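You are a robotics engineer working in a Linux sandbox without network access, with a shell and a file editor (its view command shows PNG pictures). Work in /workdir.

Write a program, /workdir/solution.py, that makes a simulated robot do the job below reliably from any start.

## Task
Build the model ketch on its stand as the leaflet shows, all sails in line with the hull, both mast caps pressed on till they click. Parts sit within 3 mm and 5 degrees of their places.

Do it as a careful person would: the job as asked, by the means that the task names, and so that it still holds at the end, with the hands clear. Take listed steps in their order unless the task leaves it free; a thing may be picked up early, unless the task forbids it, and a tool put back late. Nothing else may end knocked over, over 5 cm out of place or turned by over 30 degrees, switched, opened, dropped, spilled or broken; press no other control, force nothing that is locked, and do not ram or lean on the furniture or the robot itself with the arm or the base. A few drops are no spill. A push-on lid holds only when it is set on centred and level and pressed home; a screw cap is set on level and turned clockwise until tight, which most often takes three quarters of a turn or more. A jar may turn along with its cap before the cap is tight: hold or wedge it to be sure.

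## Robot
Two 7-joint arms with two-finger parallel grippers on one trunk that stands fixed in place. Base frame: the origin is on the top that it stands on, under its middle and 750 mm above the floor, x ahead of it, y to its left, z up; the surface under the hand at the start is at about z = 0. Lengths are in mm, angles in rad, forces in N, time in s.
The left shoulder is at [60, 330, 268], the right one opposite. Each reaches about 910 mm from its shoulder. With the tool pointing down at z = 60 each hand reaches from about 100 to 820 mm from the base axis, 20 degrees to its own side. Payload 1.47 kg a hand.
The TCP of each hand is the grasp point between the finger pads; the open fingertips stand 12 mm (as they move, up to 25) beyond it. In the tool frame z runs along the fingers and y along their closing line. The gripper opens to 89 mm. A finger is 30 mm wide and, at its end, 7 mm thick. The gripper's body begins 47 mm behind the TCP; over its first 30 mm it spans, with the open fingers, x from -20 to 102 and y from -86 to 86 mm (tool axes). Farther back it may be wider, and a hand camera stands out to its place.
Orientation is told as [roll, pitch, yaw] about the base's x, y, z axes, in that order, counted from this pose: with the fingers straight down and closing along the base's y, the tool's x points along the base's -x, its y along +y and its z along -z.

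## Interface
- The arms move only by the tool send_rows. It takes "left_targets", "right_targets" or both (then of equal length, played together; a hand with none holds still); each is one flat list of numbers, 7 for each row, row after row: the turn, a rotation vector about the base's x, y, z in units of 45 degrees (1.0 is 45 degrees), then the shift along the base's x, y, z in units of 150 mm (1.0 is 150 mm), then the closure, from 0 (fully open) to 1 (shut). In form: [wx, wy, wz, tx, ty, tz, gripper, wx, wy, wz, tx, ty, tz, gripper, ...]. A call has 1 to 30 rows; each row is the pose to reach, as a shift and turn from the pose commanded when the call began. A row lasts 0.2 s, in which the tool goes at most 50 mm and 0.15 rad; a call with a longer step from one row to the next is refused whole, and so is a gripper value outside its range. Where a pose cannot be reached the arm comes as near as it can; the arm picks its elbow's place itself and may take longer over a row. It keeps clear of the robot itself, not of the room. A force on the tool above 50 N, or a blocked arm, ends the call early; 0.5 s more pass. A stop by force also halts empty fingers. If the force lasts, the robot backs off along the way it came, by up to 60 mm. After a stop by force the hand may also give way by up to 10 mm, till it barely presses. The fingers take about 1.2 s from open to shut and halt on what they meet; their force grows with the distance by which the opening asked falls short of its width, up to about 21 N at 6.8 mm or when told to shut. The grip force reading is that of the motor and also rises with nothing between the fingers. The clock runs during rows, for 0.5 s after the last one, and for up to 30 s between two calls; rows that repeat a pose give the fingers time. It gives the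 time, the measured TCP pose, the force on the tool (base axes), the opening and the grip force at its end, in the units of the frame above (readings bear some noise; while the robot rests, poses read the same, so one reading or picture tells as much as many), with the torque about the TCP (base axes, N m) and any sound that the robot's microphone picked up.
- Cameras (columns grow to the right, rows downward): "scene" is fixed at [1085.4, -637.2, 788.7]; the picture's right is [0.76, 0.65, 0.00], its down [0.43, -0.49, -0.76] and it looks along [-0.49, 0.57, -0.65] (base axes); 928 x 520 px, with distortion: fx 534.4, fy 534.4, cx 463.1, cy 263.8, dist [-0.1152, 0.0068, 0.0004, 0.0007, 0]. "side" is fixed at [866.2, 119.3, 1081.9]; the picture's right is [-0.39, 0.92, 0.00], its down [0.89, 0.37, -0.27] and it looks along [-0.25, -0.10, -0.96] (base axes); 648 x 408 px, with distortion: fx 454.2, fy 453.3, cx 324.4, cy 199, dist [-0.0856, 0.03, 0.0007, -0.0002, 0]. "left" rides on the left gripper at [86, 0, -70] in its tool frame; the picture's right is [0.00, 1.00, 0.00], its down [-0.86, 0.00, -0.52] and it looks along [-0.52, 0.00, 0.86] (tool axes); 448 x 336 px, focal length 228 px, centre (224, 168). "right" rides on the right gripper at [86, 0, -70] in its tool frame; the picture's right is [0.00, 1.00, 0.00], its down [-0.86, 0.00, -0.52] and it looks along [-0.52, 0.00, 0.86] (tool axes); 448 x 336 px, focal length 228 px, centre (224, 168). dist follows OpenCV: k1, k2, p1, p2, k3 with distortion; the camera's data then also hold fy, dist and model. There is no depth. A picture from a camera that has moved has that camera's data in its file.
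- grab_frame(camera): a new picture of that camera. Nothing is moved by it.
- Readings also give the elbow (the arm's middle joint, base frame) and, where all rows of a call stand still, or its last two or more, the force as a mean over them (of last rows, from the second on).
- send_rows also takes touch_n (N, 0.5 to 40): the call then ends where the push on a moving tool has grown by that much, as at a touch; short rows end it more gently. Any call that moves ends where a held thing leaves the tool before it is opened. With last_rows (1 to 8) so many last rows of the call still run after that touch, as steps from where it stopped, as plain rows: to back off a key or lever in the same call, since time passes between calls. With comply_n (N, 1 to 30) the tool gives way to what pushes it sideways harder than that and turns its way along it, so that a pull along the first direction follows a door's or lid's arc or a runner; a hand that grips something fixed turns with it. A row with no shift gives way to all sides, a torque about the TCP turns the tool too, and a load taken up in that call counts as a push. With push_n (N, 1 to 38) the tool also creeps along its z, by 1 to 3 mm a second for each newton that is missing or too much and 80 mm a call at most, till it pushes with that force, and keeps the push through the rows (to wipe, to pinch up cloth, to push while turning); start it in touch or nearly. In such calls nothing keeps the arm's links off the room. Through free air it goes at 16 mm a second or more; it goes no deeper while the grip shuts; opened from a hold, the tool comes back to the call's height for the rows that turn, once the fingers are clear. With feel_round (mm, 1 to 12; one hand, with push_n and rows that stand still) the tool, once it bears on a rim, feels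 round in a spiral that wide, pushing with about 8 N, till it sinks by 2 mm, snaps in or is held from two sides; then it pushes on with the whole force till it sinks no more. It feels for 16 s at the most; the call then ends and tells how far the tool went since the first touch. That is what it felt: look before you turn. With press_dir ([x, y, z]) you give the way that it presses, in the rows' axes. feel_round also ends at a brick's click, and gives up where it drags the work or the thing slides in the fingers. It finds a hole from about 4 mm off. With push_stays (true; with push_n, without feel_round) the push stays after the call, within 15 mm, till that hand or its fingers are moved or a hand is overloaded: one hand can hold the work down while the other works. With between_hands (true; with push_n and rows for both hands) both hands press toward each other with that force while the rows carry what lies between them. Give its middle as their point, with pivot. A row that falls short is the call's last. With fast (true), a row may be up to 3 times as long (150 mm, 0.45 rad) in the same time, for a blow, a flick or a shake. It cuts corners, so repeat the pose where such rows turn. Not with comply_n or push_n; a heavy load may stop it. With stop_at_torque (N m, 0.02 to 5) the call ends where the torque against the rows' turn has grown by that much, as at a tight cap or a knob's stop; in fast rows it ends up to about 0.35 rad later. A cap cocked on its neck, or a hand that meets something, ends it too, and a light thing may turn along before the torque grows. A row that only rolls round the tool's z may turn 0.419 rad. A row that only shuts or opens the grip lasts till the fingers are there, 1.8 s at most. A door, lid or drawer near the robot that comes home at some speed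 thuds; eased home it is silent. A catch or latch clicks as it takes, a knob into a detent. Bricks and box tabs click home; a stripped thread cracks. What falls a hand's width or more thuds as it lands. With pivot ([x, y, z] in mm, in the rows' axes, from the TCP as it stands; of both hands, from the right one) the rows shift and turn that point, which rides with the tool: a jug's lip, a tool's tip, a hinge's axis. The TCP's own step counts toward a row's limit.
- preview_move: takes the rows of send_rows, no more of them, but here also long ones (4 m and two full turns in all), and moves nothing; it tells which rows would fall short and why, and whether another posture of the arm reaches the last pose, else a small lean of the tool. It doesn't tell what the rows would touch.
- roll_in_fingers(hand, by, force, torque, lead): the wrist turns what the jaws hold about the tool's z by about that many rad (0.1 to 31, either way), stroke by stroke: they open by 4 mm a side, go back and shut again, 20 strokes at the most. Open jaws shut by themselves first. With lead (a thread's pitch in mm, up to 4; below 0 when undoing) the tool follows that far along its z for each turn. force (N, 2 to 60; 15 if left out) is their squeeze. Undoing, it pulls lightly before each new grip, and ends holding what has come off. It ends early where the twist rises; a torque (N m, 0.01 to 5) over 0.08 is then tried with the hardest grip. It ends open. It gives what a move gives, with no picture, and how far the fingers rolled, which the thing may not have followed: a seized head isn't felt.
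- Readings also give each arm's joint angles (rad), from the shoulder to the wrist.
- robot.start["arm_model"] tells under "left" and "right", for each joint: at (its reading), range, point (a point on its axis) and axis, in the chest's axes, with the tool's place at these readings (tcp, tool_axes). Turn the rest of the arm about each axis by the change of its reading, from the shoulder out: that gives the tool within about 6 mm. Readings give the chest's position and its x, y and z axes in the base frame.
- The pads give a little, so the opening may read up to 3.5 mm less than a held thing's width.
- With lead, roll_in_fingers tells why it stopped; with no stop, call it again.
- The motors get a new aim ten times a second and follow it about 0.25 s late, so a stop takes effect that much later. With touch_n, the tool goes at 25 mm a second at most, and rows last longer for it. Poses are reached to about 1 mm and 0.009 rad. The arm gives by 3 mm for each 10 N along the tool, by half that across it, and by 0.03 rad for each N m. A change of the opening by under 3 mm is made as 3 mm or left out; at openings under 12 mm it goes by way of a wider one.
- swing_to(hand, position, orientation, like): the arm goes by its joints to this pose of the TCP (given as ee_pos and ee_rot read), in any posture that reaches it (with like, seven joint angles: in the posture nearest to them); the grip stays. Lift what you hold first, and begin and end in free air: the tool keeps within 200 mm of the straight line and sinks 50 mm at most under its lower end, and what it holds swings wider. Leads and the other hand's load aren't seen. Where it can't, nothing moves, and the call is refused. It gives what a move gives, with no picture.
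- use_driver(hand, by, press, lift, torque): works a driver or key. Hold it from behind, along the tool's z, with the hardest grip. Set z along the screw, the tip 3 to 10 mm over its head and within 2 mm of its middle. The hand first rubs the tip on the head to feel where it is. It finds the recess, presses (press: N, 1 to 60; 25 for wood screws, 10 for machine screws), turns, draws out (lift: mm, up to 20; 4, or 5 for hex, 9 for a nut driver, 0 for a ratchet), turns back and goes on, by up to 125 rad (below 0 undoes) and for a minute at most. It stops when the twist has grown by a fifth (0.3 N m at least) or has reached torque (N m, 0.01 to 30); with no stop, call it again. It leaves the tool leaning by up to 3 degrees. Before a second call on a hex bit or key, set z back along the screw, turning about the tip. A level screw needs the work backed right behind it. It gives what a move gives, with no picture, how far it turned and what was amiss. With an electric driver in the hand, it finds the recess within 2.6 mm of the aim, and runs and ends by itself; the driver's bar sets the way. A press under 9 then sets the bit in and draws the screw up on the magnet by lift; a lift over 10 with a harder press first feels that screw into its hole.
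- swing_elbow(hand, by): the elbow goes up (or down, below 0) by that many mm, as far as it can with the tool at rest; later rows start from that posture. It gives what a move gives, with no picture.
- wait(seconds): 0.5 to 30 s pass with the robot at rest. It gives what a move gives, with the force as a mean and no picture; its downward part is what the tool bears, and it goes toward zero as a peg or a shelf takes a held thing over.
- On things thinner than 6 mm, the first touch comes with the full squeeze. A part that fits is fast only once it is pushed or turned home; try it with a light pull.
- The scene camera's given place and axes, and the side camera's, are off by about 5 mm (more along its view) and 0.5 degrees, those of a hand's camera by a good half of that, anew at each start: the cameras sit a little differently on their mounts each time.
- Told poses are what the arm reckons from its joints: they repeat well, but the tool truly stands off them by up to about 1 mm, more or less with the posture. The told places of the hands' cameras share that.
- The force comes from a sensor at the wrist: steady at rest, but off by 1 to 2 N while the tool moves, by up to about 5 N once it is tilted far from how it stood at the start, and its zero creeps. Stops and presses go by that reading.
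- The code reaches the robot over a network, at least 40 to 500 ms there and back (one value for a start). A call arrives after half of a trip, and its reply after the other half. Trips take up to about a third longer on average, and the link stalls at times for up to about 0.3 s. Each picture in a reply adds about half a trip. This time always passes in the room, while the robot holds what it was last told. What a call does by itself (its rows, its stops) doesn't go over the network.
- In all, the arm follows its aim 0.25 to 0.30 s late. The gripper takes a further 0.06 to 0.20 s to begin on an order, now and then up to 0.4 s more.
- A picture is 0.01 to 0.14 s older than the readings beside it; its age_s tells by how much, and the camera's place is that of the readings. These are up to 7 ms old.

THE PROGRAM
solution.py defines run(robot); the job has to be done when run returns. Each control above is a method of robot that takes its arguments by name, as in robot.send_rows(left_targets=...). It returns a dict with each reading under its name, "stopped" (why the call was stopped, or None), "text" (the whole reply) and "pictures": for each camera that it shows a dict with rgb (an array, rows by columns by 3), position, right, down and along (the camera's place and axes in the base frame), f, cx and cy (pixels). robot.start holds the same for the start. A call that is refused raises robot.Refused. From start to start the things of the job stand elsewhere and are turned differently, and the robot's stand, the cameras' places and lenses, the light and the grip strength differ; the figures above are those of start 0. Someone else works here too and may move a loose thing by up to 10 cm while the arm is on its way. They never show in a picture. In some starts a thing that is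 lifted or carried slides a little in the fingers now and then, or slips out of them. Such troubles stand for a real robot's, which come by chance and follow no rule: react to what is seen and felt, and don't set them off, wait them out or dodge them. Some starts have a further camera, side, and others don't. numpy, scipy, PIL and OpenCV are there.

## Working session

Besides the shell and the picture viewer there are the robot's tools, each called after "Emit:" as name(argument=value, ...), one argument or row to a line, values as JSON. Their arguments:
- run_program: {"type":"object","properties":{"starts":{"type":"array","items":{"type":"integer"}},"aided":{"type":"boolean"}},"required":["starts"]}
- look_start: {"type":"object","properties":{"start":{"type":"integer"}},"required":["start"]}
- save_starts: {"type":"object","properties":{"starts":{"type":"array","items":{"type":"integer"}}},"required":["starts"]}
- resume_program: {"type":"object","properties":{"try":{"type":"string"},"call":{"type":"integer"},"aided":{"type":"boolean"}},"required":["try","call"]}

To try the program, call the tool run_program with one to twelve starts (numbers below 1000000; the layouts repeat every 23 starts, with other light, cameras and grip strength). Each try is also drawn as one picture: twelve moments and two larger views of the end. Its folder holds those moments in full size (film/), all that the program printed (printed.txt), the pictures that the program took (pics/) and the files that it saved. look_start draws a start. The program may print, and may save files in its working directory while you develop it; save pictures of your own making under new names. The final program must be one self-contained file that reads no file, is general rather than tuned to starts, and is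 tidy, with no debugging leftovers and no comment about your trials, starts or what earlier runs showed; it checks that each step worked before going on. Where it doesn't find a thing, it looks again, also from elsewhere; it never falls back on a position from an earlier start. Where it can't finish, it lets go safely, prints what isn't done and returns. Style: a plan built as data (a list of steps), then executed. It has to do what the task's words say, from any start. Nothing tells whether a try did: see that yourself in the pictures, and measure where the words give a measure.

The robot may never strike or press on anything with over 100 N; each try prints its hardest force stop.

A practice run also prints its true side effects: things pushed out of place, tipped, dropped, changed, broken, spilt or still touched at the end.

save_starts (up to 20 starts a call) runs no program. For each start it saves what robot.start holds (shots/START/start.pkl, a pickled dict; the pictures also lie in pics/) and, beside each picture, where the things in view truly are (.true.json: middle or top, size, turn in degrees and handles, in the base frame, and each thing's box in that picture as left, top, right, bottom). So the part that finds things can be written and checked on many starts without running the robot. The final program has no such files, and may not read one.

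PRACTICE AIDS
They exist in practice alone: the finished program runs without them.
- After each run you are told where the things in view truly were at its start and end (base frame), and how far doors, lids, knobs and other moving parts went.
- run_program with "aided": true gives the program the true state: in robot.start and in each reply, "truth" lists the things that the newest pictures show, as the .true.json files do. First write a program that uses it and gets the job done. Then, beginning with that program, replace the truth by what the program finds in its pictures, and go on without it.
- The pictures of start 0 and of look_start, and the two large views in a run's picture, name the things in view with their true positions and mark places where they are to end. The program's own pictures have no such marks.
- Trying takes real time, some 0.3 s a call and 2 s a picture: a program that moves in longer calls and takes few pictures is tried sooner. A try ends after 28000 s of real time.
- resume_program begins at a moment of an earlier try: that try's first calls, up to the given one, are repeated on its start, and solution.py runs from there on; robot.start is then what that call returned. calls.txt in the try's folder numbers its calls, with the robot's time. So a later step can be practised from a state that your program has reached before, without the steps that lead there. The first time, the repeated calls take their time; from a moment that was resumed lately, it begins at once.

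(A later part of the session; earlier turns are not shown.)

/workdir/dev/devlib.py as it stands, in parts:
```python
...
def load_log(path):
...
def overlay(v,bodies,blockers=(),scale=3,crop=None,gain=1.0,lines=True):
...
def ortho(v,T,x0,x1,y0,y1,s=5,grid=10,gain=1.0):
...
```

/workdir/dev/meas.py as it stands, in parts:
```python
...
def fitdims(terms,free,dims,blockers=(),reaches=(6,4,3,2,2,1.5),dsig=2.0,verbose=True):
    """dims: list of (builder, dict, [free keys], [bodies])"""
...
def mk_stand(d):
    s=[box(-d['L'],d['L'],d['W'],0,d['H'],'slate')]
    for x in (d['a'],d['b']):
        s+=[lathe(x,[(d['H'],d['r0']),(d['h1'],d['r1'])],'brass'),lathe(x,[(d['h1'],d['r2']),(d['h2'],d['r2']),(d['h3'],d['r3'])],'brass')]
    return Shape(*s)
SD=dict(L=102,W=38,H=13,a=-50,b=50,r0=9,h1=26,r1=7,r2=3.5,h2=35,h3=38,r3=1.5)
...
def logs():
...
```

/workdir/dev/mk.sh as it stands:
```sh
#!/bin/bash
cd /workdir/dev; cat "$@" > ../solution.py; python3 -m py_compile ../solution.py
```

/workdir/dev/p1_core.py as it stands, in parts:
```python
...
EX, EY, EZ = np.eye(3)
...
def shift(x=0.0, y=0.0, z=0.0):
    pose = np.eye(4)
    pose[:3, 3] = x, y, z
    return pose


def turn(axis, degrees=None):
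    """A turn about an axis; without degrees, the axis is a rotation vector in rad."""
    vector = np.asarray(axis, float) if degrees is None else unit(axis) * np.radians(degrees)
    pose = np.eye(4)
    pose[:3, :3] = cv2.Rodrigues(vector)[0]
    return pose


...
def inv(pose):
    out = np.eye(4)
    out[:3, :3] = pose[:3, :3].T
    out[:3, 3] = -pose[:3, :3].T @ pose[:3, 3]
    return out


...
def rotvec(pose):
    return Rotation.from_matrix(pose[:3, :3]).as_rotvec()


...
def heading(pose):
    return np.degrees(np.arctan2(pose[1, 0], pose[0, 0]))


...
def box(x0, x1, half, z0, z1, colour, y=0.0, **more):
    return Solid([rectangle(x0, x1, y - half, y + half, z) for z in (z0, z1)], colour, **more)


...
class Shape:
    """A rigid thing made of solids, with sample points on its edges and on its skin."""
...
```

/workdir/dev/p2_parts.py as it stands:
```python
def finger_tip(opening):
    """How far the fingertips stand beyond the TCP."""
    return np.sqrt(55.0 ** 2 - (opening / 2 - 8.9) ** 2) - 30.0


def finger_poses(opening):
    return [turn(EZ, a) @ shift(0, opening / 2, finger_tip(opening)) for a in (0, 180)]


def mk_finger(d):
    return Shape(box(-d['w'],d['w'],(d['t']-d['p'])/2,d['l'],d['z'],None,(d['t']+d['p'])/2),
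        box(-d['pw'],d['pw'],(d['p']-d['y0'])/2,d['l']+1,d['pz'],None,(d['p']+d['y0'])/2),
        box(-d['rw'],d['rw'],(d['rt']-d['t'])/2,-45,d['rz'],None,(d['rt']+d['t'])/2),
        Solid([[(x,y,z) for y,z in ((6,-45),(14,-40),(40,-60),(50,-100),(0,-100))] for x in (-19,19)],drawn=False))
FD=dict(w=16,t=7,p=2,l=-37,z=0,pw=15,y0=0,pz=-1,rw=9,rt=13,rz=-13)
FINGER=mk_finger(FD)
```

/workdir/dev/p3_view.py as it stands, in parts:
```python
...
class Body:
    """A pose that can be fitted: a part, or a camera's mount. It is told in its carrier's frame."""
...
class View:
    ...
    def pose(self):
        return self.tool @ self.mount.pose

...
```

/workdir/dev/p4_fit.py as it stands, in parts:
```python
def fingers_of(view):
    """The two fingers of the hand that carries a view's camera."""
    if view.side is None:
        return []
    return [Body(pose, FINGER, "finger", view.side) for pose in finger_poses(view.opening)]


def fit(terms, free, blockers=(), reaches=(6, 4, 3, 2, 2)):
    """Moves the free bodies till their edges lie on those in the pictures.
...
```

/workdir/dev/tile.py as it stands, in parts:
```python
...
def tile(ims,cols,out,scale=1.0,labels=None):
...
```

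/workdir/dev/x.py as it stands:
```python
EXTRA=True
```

Emit:
run_program(
  starts=[0],
  aided=true,
)

```text
start 0: the program ran to its end; ended at 185 s after 99 calls; force stops 0; side effects: none; picture: runs/009_start0/film.png
truly, at the start (base frame, mm): red lower hull middle [675.0, -280.0, 28.0], turned 90.0 degrees; blue upper hull middle [706.0, 162.0, 34.0], turned 100.0 degrees; rudder middle [600.0, -402.0, 49.0], turned 90.0 degrees; bowsprit middle [600.0, 259.0, 25.0], turned -90.0 degrees; deck cabin middle [590.0, -490.0, 15.0], turned 164.0 degrees; lifebuoy middle [646.0, -59.0, 15.0], turned -24.0 degrees; water cask middle [595.0, -200.0, 21.0], turned -97.0 degrees; dinghy middle [542.0, 157.0, 19.0], turned -85.0 degrees; fore hatch middle [581.0, -249.0, 18.0], turned 116.0 degrees; long mast middle [525.0, 345.0, 109.0], turned 90.0 degrees; short mast middle [525.0, -445.0, 71.0], turned 90.0 degrees; large sail middle [410.0, -346.0, 75.0], turned 90.0 degrees; topsail middle [410.0, 306.0, 42.0], turned 90.0 degrees; small sail middle [495.0, -349.0, 63.0], turned 90.0 degrees; foresail middle [490.0, 238.0, 84.0], turned 90.0 degrees; mast cap middle [708.0, -43.0, 18.0], turned -34.0 degrees
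truly, at the end (base frame, mm): red lower hull middle [675.0, -280.0, 28.0], turned 90.0 degrees; blue upper hull middle [706.0, 162.0, 34.0], turned 100.0 degrees; rudder middle [600.0, -402.0, 49.0], turned 90.0 degrees; bowsprit middle [600.0, 259.0, 25.0], turned -90.0 degrees; deck cabin middle [590.0, -490.0, 15.0], turned 164.0 degrees; lifebuoy middle [646.0, -59.0, 15.0], turned -24.0 degrees; water cask middle [595.0, -200.0, 21.0], turned -97.0 degrees; dinghy middle [542.0, 157.0, 19.0], turned -85.0 degrees; fore hatch middle [581.0, -249.0, 18.0], turned 116.0 degrees; long mast middle [525.0, 345.0, 109.0], turned 90.0 degrees; short mast middle [525.0, -445.0, 71.0], turned 90.0 degrees; large sail middle [410.0, -346.0, 75.0], turned 90.0 degrees; topsail middle [410.0, 306.0, 42.0], turned 90.0 degrees; small sail middle [495.0, -349.0, 63.0], turned 90.0 degrees; foresail middle [490.0, 238.0, 84.0], turned 90.0 degrees; mast cap middle [708.0, -43.0, 18.0], turned -34.0 degrees
t None 1.0 wind -42/-39 bend 52/53 roll 0/6 [12. 14.  1.]
left None 0.9 wind -132/-121 bend 52/53 roll 0/16 [33. 38.  6.]
left None 1.6 wind -140/-133 bend 108/107 roll 19/3 [9. 8. 4.]
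left None 2.1 wind -40/-37 bend 67/67 roll 0/5 [ 8. 11.  1.]
left None 1.1 wind 44/41 bend 73/73 roll 0/-6 [-11. -10.   0.]
left None 1.4 wind 98/92 bend 80/80 roll 0/-6 [  3. -36.   2.]
right None 1.2 wind -58/-70 bend 45/47 roll 1/17 [ 29. -48.   7.]
right None 0.7 wind -55/-64 bend 58/59 roll 0/13 [ 24. -37.   4.]
right None 0.6 wind -111/-115 bend 38/43 roll 50/57 [ 10. -30.   3.]
right None 0.5 wind -119/-126 bend 47/48 roll 1/11 [ 19. -31.   3.]
right None 0.7 wind -22/-32 bend 26/28 roll 9/22 [ 16. -29.   3.]
right None 0.7 wind 31/13 bend 44/49 roll 0/26 [ 44. -76.  16.]
right None 1.0 wind 121/93 bend 44/55 roll 0/41 [  68. -120.   41.]
right None 1.0 wind 141/112 bend 84/84 roll 21/22 [  90. -108.   64.]
right None 1.2 wind 28/14 bend 59/62 roll 0/22 [ 33. -68.  14.]
right None 0.5 wind -53/-60 bend 64/64 roll 0/11 [ 23. -31.   4.]
right None 0.7 wind -98/-77 bend 80/85 roll 0/-22 [ -5. 127.  25.]
left None 0.8 wind 63/64 bend 73/73 roll 10/-8 [2. 4. 0.]
left None 0.9 wind 66/67 bend 64/64 roll 10/-9 [2. 5. 1.]
left None 17.3 wind 3/5 bend 103/106 roll 1/10 [-5.  0. 16.]
left None 0.6 wind -6/-3 bend 85/85 roll 1/7 [ 1. 13.  2.]
left None 0.8 wind 98/98 bend 80/80 roll 0/0 [-0. -1. -0.]
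right None 1.3 wind -69/-83 bend 79/81 roll 10/19 [ 17. -64.  18.]
right None 0.8 wind -71/-87 bend 70/71 roll 10/19 [ 17. -76.  20.]
right None 0.3 wind -98/-79 bend 80/84 roll 0/-20 [ -2. 113.  20.]
right None 0.7 wind -77/-87 bend 70/69 roll 10/5 [  6. -56.   7.]
right None 1.0 wind -80/-93 bend 62/62 roll 11/7 [  3. -66.   9.]
right None 19.6 wind -15/-22 bend 103/109 roll 3/32 [-7. -2. 18.]
right None 1.9 wind -6/-21 bend 87/93 roll 1/33 [-14. -65.  23.]
right None 0.9 wind -97/-85 bend 79/81 roll 0/-13 [ 3. 76.  9.]
left None 1.0 wind -11/-14 bend 82/82 roll 2/-2 [ -3. -14.   0.]
left None 0.5 wind -12/-14 bend 71/71 roll 2/-1 [ -4. -14.   1.]
left None 1.6 wind 97/99 bend 80/80 roll 0/2 [-1. 10.  0.]
left None 0.6 wind -83/-71 bend 80/81 roll 0/12 [-16.  69.   8.]
right None 1.5 wind -67/-66 bend 68/68 roll 0/-1 [-3.  5. -0.]
left None 1.3 wind -78/-76 bend 75/81 roll 63/68 [ 3. 35.  2.]
right None 0.9 wind 23/24 bend 68/68 roll 0/-1 [-2.  4. -0.]
left None 0.8 wind -79/-77 bend 75/81 roll 62/68 [ 3. 33.  2.]
left None 0.7 wind -83/-78 bend 95/107 roll 59/67 [-20.  72.   5.]
```

```bash
cd /workdir/dev && echo "EXTRA=False" > x.py; ./mk.sh p1_core.py p2_parts.py p3_view.py p4_fit.py p5_arm.py e5.py x.py; python3 - <<'E'
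from devlib import *
L,V,M=load_log('../runs/009_start0/log.pkl')
print([(i,e['tag']) for i,e in enumerate(L)][20:])
tile([V[i].rgb[:,:,::-1] for i in range(20,31)],4,'../v/a.png',1.0,list(range(20,31)))
E
```

```text
[(20, 'holder'), (21, 'holder'), (22, 'holder'), (23, 'holder'), (24, 'holder'), (25, 'holder'), (26, 'hand'), (27, 'hand'), (28, 'hand'), (29, 'hand'), (30, 'hand')]
```

View /workdir/v/a.png

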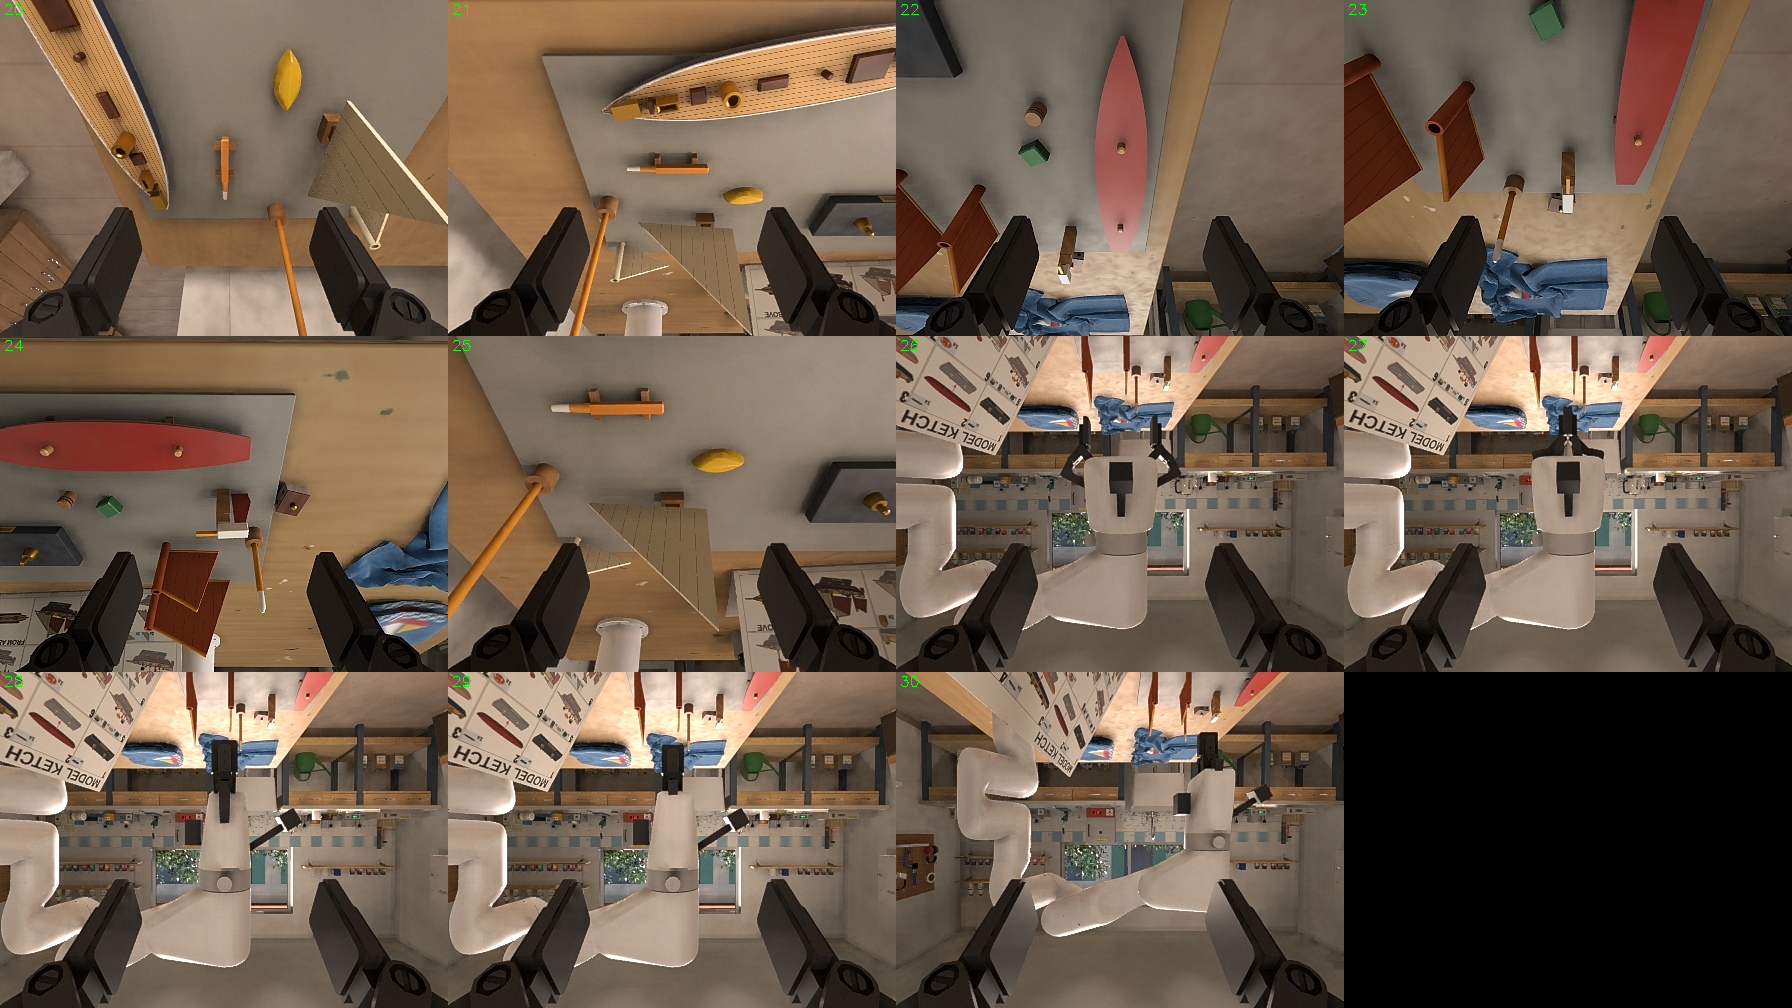

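Emit:
run_program(
  starts=[2,3,4],
  aided=true,
)

```text
start 2: the program ran to its end; ended at 112 s after 64 calls; force stops 0; side effects: none; picture: runs/010_start2/film.png
truly, at the start (base frame, mm): red lower hull middle [675.0, -380.0, 28.0], turned 90.0 degrees; blue upper hull middle [713.0, 96.0, 34.0], turned -90.0 degrees; rudder middle [600.0, -502.0, 49.0], turned 90.0 degrees; bowsprit middle [600.0, 159.0, 25.0], turned -89.0 degrees; deck cabin middle [547.0, -444.0, 25.0], turned 115.0 degrees; lifebuoy middle [558.0, -351.0, 15.0], turned -149.0 degrees; water cask middle [599.0, 18.0, 21.0], turned -69.0 degrees; dinghy middle [551.0, -22.0, 19.0], turned -78.0 degrees; fore hatch middle [628.0, -69.0, 18.0], turned 2.0 degrees; long mast middle [525.0, 245.0, 109.0], turned 90.0 degrees; short mast middle [525.0, -545.0, 71.0], turned 90.0 degrees; large sail middle [410.0, -446.0, 75.0], turned 90.0 degrees; topsail middle [410.0, 206.0, 42.0], turned 90.0 degrees; small sail middle [495.0, -449.0, 63.0], turned 90.0 degrees; foresail middle [490.0, 138.0, 84.0], turned 90.0 degrees; mast cap middle [598.0, 269.0, 18.0], turned 29.0 degrees
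truly, at the end (base frame, mm): red lower hull middle [675.0, -380.0, 28.0], turned 90.0 degrees; blue upper hull middle [713.0, 96.0, 34.0], turned -90.0 degrees; rudder middle [600.0, -502.0, 49.0], turned 90.0 degrees; bowsprit middle [600.0, 159.0, 25.0], turned -89.0 degrees; deck cabin middle [547.0, -444.0, 25.0], turned 115.0 degrees; lifebuoy middle [558.0, -351.0, 15.0], turned -149.0 degrees; water cask middle [599.0, 18.0, 21.0], turned -69.0 degrees; dinghy middle [551.0, -22.0, 19.0], turned -78.0 degrees; fore hatch middle [628.0, -69.0, 18.0], turned 2.0 degrees; long mast middle [525.0, 245.0, 109.0], turned 90.0 degrees; short mast middle [525.0, -545.0, 71.0], turned 90.0 degrees; large sail middle [410.0, -446.0, 75.0], turned 90.0 degrees; topsail middle [410.0, 206.0, 42.0], turned 90.0 degrees; small sail middle [495.0, -449.0, 63.0], turned 90.0 degrees; foresail middle [490.0, 138.0, 84.0], turned 90.0 degrees; mast cap middle [598.0, 269.0, 18.0], turned 29.0 degrees
left None 0.6 wind 98/91 bend 80/80 roll 0/-7 [  3. -37.   2.]
right None 0.4 wind -98/-89 bend 80/81 roll 0/-9 [ 4. 53.  4.]
left None 1.1 wind 42/38 bend 63/63 roll 0/-7 [-12. -11.   1.]
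left None 0.1 wind 39/37 bend 84/84 roll 0/-7 [-5. -3.  0.]
left None 0.6 wind 85/69 bend 31/24 roll 45/21 [-39. -47.   7.]
left None 1.2 wind 100/93 bend 64/65 roll 0/-16 [-28. -23.   5.]
left None 0.4 wind -5/-4 bend 37/37 roll 2/-1 [2. 2. 0.]
left None 0.9 wind -48/-45 bend 62/63 roll 0/7 [12. 11.  2.]
left None 0.9 wind -138/-128 bend 62/63 roll 0/20 [33. 32.  7.]
left None 36.1 wind -142/-137 bend 96/98 roll 8/14 [-1.  2. 12.]
left None 0.5 wind -45/-43 bend 82/82 roll 0/6 [5. 5. 0.]
left None 46.4 wind -4/-4 bend 89/89 roll 0/1 [-0.  1.  2.]
left None 0.9 wind 98/89 bend 80/81 roll 0/-9 [  4. -52.   4.]
right None 0.5 wind -69/-71 bend 42/42 roll 0/3 [  4. -11.   0.]
right None 1.1 wind -64/-65 bend 55/55 roll 0/1 [ 2. -4.  1.]
right None 0.6 wind -120/-121 bend 44/45 roll 46/49 [  1. -11.   0.]
right None 0.2 wind -128/-130 bend 44/44 roll 0/1 [ 1. -4.  0.]
right None 0.6 wind -39/-39 bend 27/27 roll 15/15 [-1. -1. -0.]
right None 0.9 wind 21/17 bend 42/42 roll 0/5 [  6. -17.   0.]
right None 0.5 wind 110/104 bend 42/42 roll 0/8 [  8. -25.   2.]
right None 1.0 wind 137/129 bend 74/71 roll 25/-14 [ 27. -38.   4.]
right None 0.1 wind 19/15 bend 56/56 roll 0/5 [  5. -19.   0.]
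right None 1.1 wind -62/-63 bend 61/61 roll 0/1 [ 2. -4. -0.]
right None 1.0 wind -98/-88 bend 80/81 roll 0/-10 [ 3. 62.  6.]

start 3: the program ran to its end; ended at 87 s after 64 calls; force stops 0; side effects: none; picture: runs/010_start3/film.png
truly, at the start (base frame, mm): red lower hull middle [725.0, -380.0, 28.0], turned 90.0 degrees; blue upper hull middle [760.0, 197.0, 34.0], turned 88.0 degrees; rudder middle [650.0, -502.0, 49.0], turned 90.0 degrees; bowsprit middle [650.0, 159.0, 25.0], turned -92.0 degrees; deck cabin middle [604.0, -370.0, 25.0], turned -78.0 degrees; lifebuoy middle [722.0, -202.0, 15.0], turned 163.0 degrees; water cask middle [756.0, -64.0, 21.0], turned 1.0 degrees; dinghy middle [761.0, -136.0, 19.0], turned 165.0 degrees; fore hatch middle [675.0, -154.0, 18.0], turned -110.0 degrees; long mast middle [575.0, 245.0, 109.0], turned 90.0 degrees; short mast middle [575.0, -545.0, 71.0], turned 90.0 degrees; large sail middle [460.0, -446.0, 75.0], turned 90.0 degrees; topsail middle [460.0, 206.0, 42.0], turned 90.0 degrees; small sail middle [545.0, -449.0, 63.0], turned 90.0 degrees; foresail middle [540.0, 138.0, 84.0], turned 90.0 degrees; mast cap middle [689.0, 51.0, 18.0], turned -27.0 degrees
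truly, at the end (base frame, mm): red lower hull middle [725.0, -380.0, 28.0], turned 90.0 degrees; blue upper hull middle [760.0, 197.0, 34.0], turned 88.0 degrees; rudder middle [650.0, -502.0, 49.0], turned 90.0 degrees; bowsprit middle [650.0, 159.0, 25.0], turned -92.0 degrees; deck cabin middle [604.0, -370.0, 25.0], turned -78.0 degrees; lifebuoy middle [722.0, -202.0, 15.0], turned 163.0 degrees; water cask middle [756.0, -64.0, 21.0], turned 1.0 degrees; dinghy middle [761.0, -136.0, 19.0], turned 165.0 degrees; fore hatch middle [675.0, -154.0, 18.0], turned -110.0 degrees; long mast middle [575.0, 245.0, 109.0], turned 90.0 degrees; short mast middle [575.0, -545.0, 71.0], turned 90.0 degrees; large sail middle [460.0, -446.0, 75.0], turned 90.0 degrees; topsail middle [460.0, 206.0, 42.0], turned 90.0 degrees; small sail middle [545.0, -449.0, 63.0], turned 90.0 degrees; foresail middle [540.0, 138.0, 84.0], turned 90.0 degrees; mast cap middle [689.0, 51.0, 18.0], turned -27.0 degrees
left None 0.2 wind 98/87 bend 80/81 roll 0/-11 [  3. -63.   6.]
right None 0.5 wind -98/-83 bend 80/82 roll 0/-15 [ 2. 86. 11.]
left None 0.5 wind 45/46 bend 70/70 roll 0/5 [5. 6. 0.]
left None 40.3 wind 43/44 bend 86/88 roll 0/4 [-1.  1. 10.]
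left None 0.9 wind 83/77 bend 36/32 roll 42/30 [-17. -23.   1.]
left None 1.3 wind 104/101 bend 70/70 roll 0/-6 [-8. -8.  1.]
left None 1.1 wind -0/6 bend 42/42 roll 0/11 [18. 17.  2.]
left None 0.5 wind -45/-39 bend 70/71 roll 0/16 [18. 19.  4.]
left None 0.5 wind -135/-124 bend 70/73 roll 0/29 [32. 35. 13.]
left None 50.2 wind -138/-133 bend 88/90 roll 4/17 [2. 3. 7.]
left None 67.2 wind -119/-117 bend 88/88 roll 4/6 [ 2.  2. -2.]
left None 101.8 wind -105/-103 bend 89/89 roll 4/3 [ 1.  0. -3.]
left None 1.0 wind 98/90 bend 80/80 roll 0/-9 [  4. -51.   3.]
right None 0.9 wind -71/-81 bend 46/47 roll 0/14 [ 15. -43.   4.]
right None 0.5 wind -67/-73 bend 58/58 roll 0/9 [ 13. -31.   2.]
right None 1.0 wind -117/-122 bend 47/51 roll 43/51 [  2. -32.   3.]
right None 0.5 wind -131/-137 bend 47/48 roll 0/9 [  9. -27.   2.]
right None 0.4 wind -40/-48 bend 30/32 roll 15/25 [  7. -27.   2.]
right None 0.3 wind 19/3 bend 45/48 roll 0/22 [ 22. -69.  10.]
right None 0.4 wind 109/84 bend 45/53 roll 0/36 [  35. -113.   31.]
right None 0.8 wind 133/105 bend 77/74 roll 25/16 [  71. -123.   54.]
right None 1.0 wind 17/4 bend 60/62 roll 0/19 [ 17. -63.  10.]
right None 1.1 wind -64/-70 bend 63/64 roll 0/8 [ 12. -27.   2.]
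right None 1.3 wind -97/-82 bend 80/82 roll 0/-16 [ 1. 92. 13.]

start 4: the program ran to its end; ended at 98 s after 64 calls; force stops 0; side effects: none; picture: runs/010_start4/film.png
truly, at the start (base frame, mm): red lower hull middle [625.0, -330.0, 28.0], turned 90.0 degrees; blue upper hull middle [625.0, 130.0, 34.0], turned 90.0 degrees; rudder middle [550.0, -452.0, 49.0], turned 90.0 degrees; bowsprit middle [550.0, 209.0, 25.0], turned -79.0 degrees; deck cabin middle [500.0, -443.0, 25.0], turned 177.0 degrees; lifebuoy middle [683.0, -279.0, 4.0], turned -70.0 degrees; water cask middle [560.0, -80.0, 21.0], turned 146.0 degrees; dinghy middle [510.0, -290.0, 19.0], turned 156.0 degrees; fore hatch middle [662.0, -65.0, 18.0], turned 121.0 degrees; long mast middle [475.0, 295.0, 109.0], turned 90.0 degrees; short mast middle [475.0, -495.0, 71.0], turned 90.0 degrees; large sail middle [360.0, -396.0, 75.0], turned 90.0 degrees; topsail middle [360.0, 256.0, 42.0], turned 90.0 degrees; small sail middle [445.0, -399.0, 63.0], turned 90.0 degrees; foresail middle [440.0, 188.0, 84.0], turned 90.0 degrees; mast cap middle [566.0, -272.0, 18.0], turned -1.0 degrees
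truly, at the end (base frame, mm): red lower hull middle [625.0, -330.0, 28.0], turned 90.0 degrees; blue upper hull middle [625.0, 130.0, 34.0], turned 90.0 degrees; rudder middle [550.0, -452.0, 49.0], turned 90.0 degrees; bowsprit middle [550.0, 209.0, 25.0], turned -79.0 degrees; deck cabin middle [500.0, -443.0, 25.0], turned 177.0 degrees; lifebuoy middle [683.0, -279.0, 4.0], turned -70.0 degrees; water cask middle [560.0, -80.0, 21.0], turned 146.0 degrees; dinghy middle [510.0, -290.0, 19.0], turned 156.0 degrees; fore hatch middle [662.0, -65.0, 18.0], turned 121.0 degrees; long mast middle [475.0, 295.0, 109.0], turned 90.0 degrees; short mast middle [475.0, -495.0, 71.0], turned 90.0 degrees; large sail middle [360.0, -396.0, 75.0], turned 90.0 degrees; topsail middle [360.0, 256.0, 42.0], turned 90.0 degrees; small sail middle [445.0, -399.0, 63.0], turned 90.0 degrees; foresail middle [440.0, 188.0, 84.0], turned 90.0 degrees; mast cap middle [566.0, -272.0, 18.0], turned -1.0 degrees
left None 0.2 wind 98/91 bend 80/80 roll 0/-7 [  3. -38.   1.]
right None 0.5 wind -98/-78 bend 80/84 roll 0/-21 [ -3. 120.  22.]
left None 0.5 wind 41/37 bend 53/53 roll 0/-7 [-15. -13.   1.]
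left None 0.5 wind 38/35 bend 67/67 roll 0/-7 [-15. -12.   1.]
left None 1.3 wind 92/80 bend 28/21 roll 52/34 [-33. -38.   4.]
left None 0.6 wind 100/92 bend 54/55 roll 0/-12 [-29. -24.   3.]
left None 0.7 wind -5/-6 bend 30/30 roll 2/-3 [-3. -2.  0.]
left None 0.5 wind -49/-46 bend 52/52 roll 0/5 [10. 10.  1.]
left None 1.4 wind -139/-129 bend 52/53 roll 0/15 [34. 30.  5.]
left None 5.6 wind -145/-140 bend 110/109 roll 15/5 [ 6.  4. -1.]
left None 0.2 wind -45/-43 bend 67/67 roll 0/5 [10. 10.  0.]
left None 0.6 wind 38/34 bend 75/75 roll 0/-6 [-11.  -8.   0.]
left None 0.9 wind 98/90 bend 80/80 roll 0/-8 [  3. -46.   3.]
right None 1.3 wind -61/-67 bend 41/41 roll 0/8 [ 13. -24.   1.]
right None 1.2 wind -55/-58 bend 54/54 roll 1/2 [  6. -10.  -0.]
right None 0.2 wind -118/-120 bend 38/41 roll 52/56 [  4. -19.   1.]
right None 0.7 wind -120/-123 bend 43/43 roll 0/4 [  7. -12.   0.]
right None 0.5 wind -28/-23 bend 24/24 roll 12/6 [-6. 12.  0.]
right None 0.8 wind 29/24 bend 41/41 roll 0/6 [ 10. -19.   1.]
right None 0.8 wind 118/112 bend 41/41 roll 0/8 [ 12. -22.   1.]
right None 0.7 wind 142/133 bend 77/74 roll 22/-9 [ 40. -44.   7.]
right None 1.1 wind 26/22 bend 55/55 roll 0/6 [  8. -17.   0.]
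right None 1.3 wind -54/-55 bend 60/60 roll 0/2 [ 3. -5.  0.]
right None 1.1 wind -98/-80 bend 80/83 roll 0/-18 [ -0. 105.  17.]
```

```bash
cd /workdir/dev && python3 - <<'E'
from devlib import *
L,V,M=load_log('../runs/009_start0/log.pkl')
ims=[]
for i,ax in ((26,1),(27,1),(28,0)):
    T=L[i]['other'][0]
    F=np.eye(4);F[:3,0]=np.eye(3)[ax];F[:3,1]=-EZ;F[:3,2]=np.cross(F[:3,0],F[:3,1])
    ims.append(ortho(V[i],T@F,-130,130,-40,320,1.7,20,1.3))
a=ortho(V[25],shift(600,212,11)@turn(EZ,90),-20,110,-40,40,3.4,10,1.2);b=ortho(V[21],shift(600,212,11)@turn(EZ,90),-20,110,-40,40,3.4,10,1.2)
ims.append(np.vstack([a,b]))
tile(ims,4,'../v/a.png')
E
```

```text
(no output)
```

View /workdir/v/a.png

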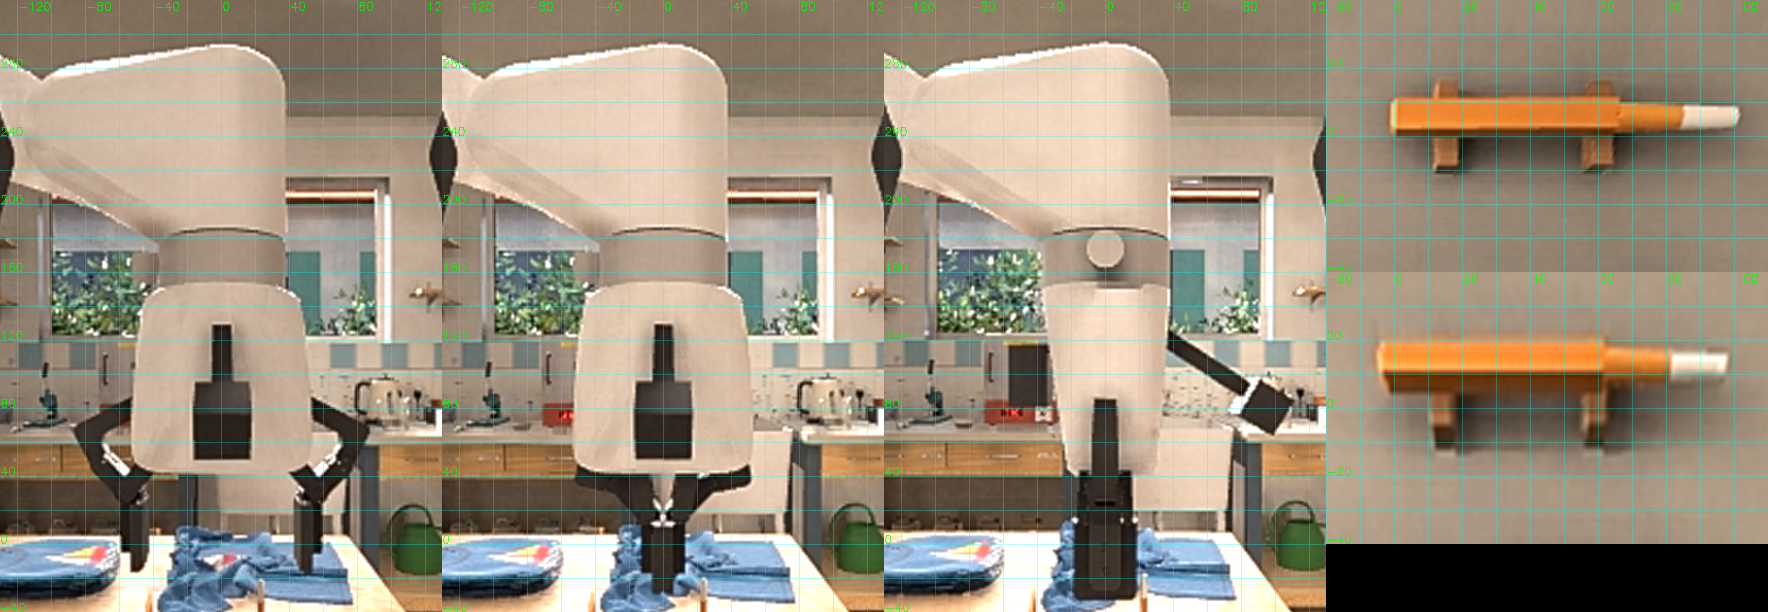

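```bash
cd /workdir/dev && python3 - <<'E'
from meas import *
L,V,M=load_log('../runs/009_start0/log.pkl')
D=logs();L1,V1,M1=D[1]
ims=[]
def F(x,y):
    f=shift(x,y,11);f[:3,:3]=np.array([EX,EZ,-EY]).T;return f
ims.append(ortho(V[20],F(600,212+10),-25,25,-10,40,8,5,1.3))
for i in (20,21,22):
    print(V1[i].pose[:3,3])
    b=Body(shift(650,259,22),Shape(box(-10,10,50,-10,10,None)))
    ims.append(overlay(V1[i],[b],scale=3,crop=(140,140),gain=1.3,lines=False))
tile(ims,4,'../v/a.png')
E
```

```text
[718.65 241.98 143.92]
[647.21 188.99 144.04]
[579.99 261.61 144.32]
```

View /workdir/v/a.png

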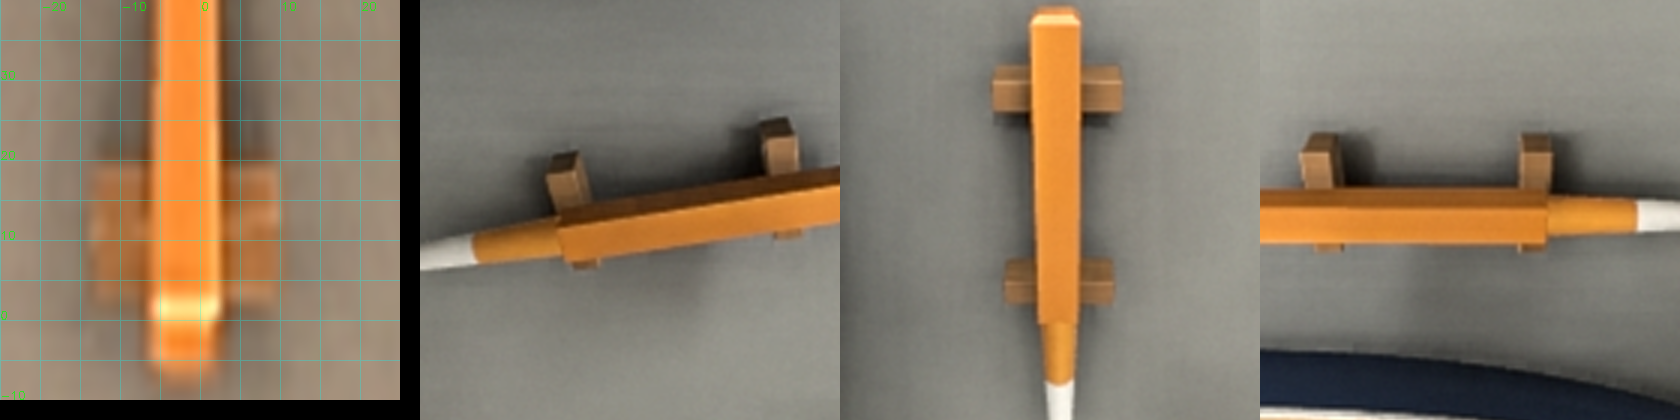

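```bash
cd /workdir/dev && cat > m8.py <<'E'
from meas import *
np.set_printoptions(precision=2)
sets=[]
SD2=dict(SD)
for path in ('009_start0','010_start2','010_start3','010_start4'):
    L,V,M=load_log(f'../runs/{path}/log.pkl')
    B=L[0]['B']; st=Body(shift(*B+(-50,-15,0))@turn(EZ,90),mk_stand(SD2),'stand')
    vs=[v for v,e in zip(V,L) if e['tag']=='stand']
    t=[(v,st) for v in vs]; told={s:M[s].pose.copy() for s in M}
    fit(t,{st:[2,2,.01,.01,.01,1],M['left']:[3,3,3,.4,.4,.4],M['right']:[3,3,3,.4,.4,.4]},reaches=(8,6,4,3,2,2))
    fit(t,{st:[2,2,.01,.01,.01,1],M['left']:[3,3,3,.4,.4,.4],M['right']:[3,3,3,.4,.4,.4]},reaches=(3,2,2))
    print(path,st.pose[:3,3]-B,heading(st.pose))
    for s in M: print('  ',s,M[s].pose[:3,3]-told[s][:3,3],np.degrees(rotvec(M[s].pose@inv(told[s]))))
    sets.append((L,V,M,st,vs,told))
fitdims([(v,s[3]) for s in sets for v in s[4]],{**{s[3]:[1,1,.01,.01,.01,1] for s in sets},**{m:[2,2,2,.3,.3,.3] for s in sets for m in s[2].values()}},[(mk_stand,SD2,['L','W','H','r0','r1','h1','r2','h2','h3','r3'],[s[3] for s in sets])],reaches=(3,2,2,1.5))
pickle.dump([{k:m.pose for k,m in s[2].items()} for s in sets],open('mounts8.pkl','wb'))
ims=[]
for L,V,M,st,vs,told in sets:
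  for side in M:
    d=dict(FD);fs=[(v,f) for v in vs if v.side==side for f in fingers_of(v)]
    fitdims(fs,{},[(mk_finger,d,['w','t','z','pw','y0','pz','rw','rt','rz'],[f for v,f in fs])],reaches=(6,4,3,2,2),verbose=False)
    print(side,{k:round(x,1) for k,x in d.items()})
    if len(ims)<2:
        for k in (0,2,4): ims.append(overlay(fs[k][0],[fs[k][1],fs[k+1][1]],scale=2,gain=2.2)[340:])
tile(ims,2,'../v/a.png')
E
python3 m8.py
```

```text
009_start0 [-51.06 -15.11   0.  ] 89.90604721911372
   left [ 0.68 -0.31 -2.96] [0.05 0.03 0.2 ]
   right [ 2.5  -1.16 -3.12] [-0.14  0.93 -0.14]
010_start2 [-49.72 -14.97   0.  ] 90.02439659982701
   left [ 2.21 -0.47 -2.84] [-0.35  0.28  0.23]
   right [ 0.5  -2.55 -2.46] [ 0.03  0.22 -0.2 ]
010_start3 [-50.15 -15.61   0.  ] 90.11906362769665
   left [-1.19  0.93  2.12] [-0.29  0.55 -0.09]
   right [-2.75  1.76  4.09] [-0.    0.21 -0.39]
010_start4 [-49.97 -14.47  -0.  ] 90.04957079785437
   left [1.47 1.56 1.58] [ 0.18 -0.04  0.3 ]
   right [-2.12  0.98  1.42] [ 0.02  0.45 -0.33]
median miss 0.38
  stand [498.98 -65.03  11.  ] head 90.00 ch [ 0.04  0.08  0.    0.   -0.    0.1 ]
  stand [ 500.3  -164.93   11.01] head 90.02 ch [ 0.02  0.04  0.   -0.    0.   -0.01]
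  stand [ 549.86 -165.6    11.  ] head 90.11 ch [ 0.01  0.02  0.   -0.    0.   -0.01]
  stand [ 450.02 -114.42   11.  ] head 90.07 ch [-0.01  0.05 -0.    0.   -0.    0.02]
  mount [ 86.17   0.02 -71.88] head 90.13 ch [-0.33 -0.    0.92  0.06 -0.04 -0.08]
  mount [ 90.35  -1.35 -72.65] head 89.80 ch [ 1.63 -0.    1.51  0.07 -0.46 -0.1 ]
  mount [ 88.15  -1.17 -72.09] head 90.32 ch [-0.54  0.    0.74  0.01  0.02  0.01]
  mount [ 86.67  -2.49 -72.62] head 89.88 ch [-0.46  0.    0.84 -0.01 -0.    0.01]
  mount [ 84.76   1.   -66.99] head 89.88 ch [-0.39 -0.    0.9  -0.   -0.02  0.01]
  mount [ 83.2    1.86 -66.12] head 89.58 ch [-0.34 -0.03  0.91 -0.01 -0.04  0.  ]
  mount [ 86.67   1.09 -67.56] head 90.25 ch [-0.4  -0.12  0.94 -0.03 -0.03 -0.02]
  mount [ 83.92   1.11 -68.81] head 89.65 ch [-0.52  0.    0.84  0.02  0.02 -0.  ]
  L=99.54, W=39.77, H=16.85, r0=9.17, r1=7.76, h1=29.90, r2=3.35, h2=40.47, h3=41.95, r3=2.24
left {'w': 15.6, 't': 7.6, 'p': 2, 'l': -37, 'z': -2.4, 'pw': 15.4, 'y0': 0.0, 'pz': -1.9, 'rw': 8.2, 'rt': 13.4, 'rz': -12.3}
right {'w': 15.9, 't': 7.1, 'p': 2, 'l': -37, 'z': -2.4, 'pw': 14.8, 'y0': -0.1, 'pz': -2.0, 'rw': 8.8, 'rt': 13.2, 'rz': -13.5}
left {'w': 16.5, 't': 7.4, 'p': 2, 'l': -37, 'z': -3.0, 'pw': 15.1, 'y0': -0.1, 'pz': -0.9, 'rw': 8.1, 'rt': 13.4, 'rz': -11.7}
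right {'w': 16.0, 't': 7.0, 'p': 2, 'l': -37, 'z': -3.0, 'pw': 14.7, 'y0': 0.0, 'pz': -1.6, 'rw': 8.0, 'rt': 13.8, 'rz': -12.1}
left {'w': 15.9, 't': 7.0, 'p': 2, 'l': -37, 'z': -2.7, 'pw': 14.6, 'y0': 0.1, 'pz': -1.5, 'rw': 8.3, 'rt': 13.5, 'rz': -12.2}
right {'w': 16.1, 't': 6.9, 'p': 2, 'l': -37, 'z': -3.1, 'pw': 14.6, 'y0': 0.1, 'pz': -1.6, 'rw': 8.1, 'rt': 13.7, 'rz': -12.2}
left {'w': 16.0, 't': 6.9, 'p': 2, 'l': -37, 'z': -3.1, 'pw': 14.7, 'y0': 0.1, 'pz': -2.2, 'rw': 8.4, 'rt': 13.4, 'rz': -12.9}
right {'w': 16.4, 't': 6.8, 'p': 2, 'l': -37, 'z': -3.4, 'pw': 14.6, 'y0': 0.3, 'pz': -2.4, 'rw': 8.5, 'rt': 13.5, 'rz': -13.3}
```

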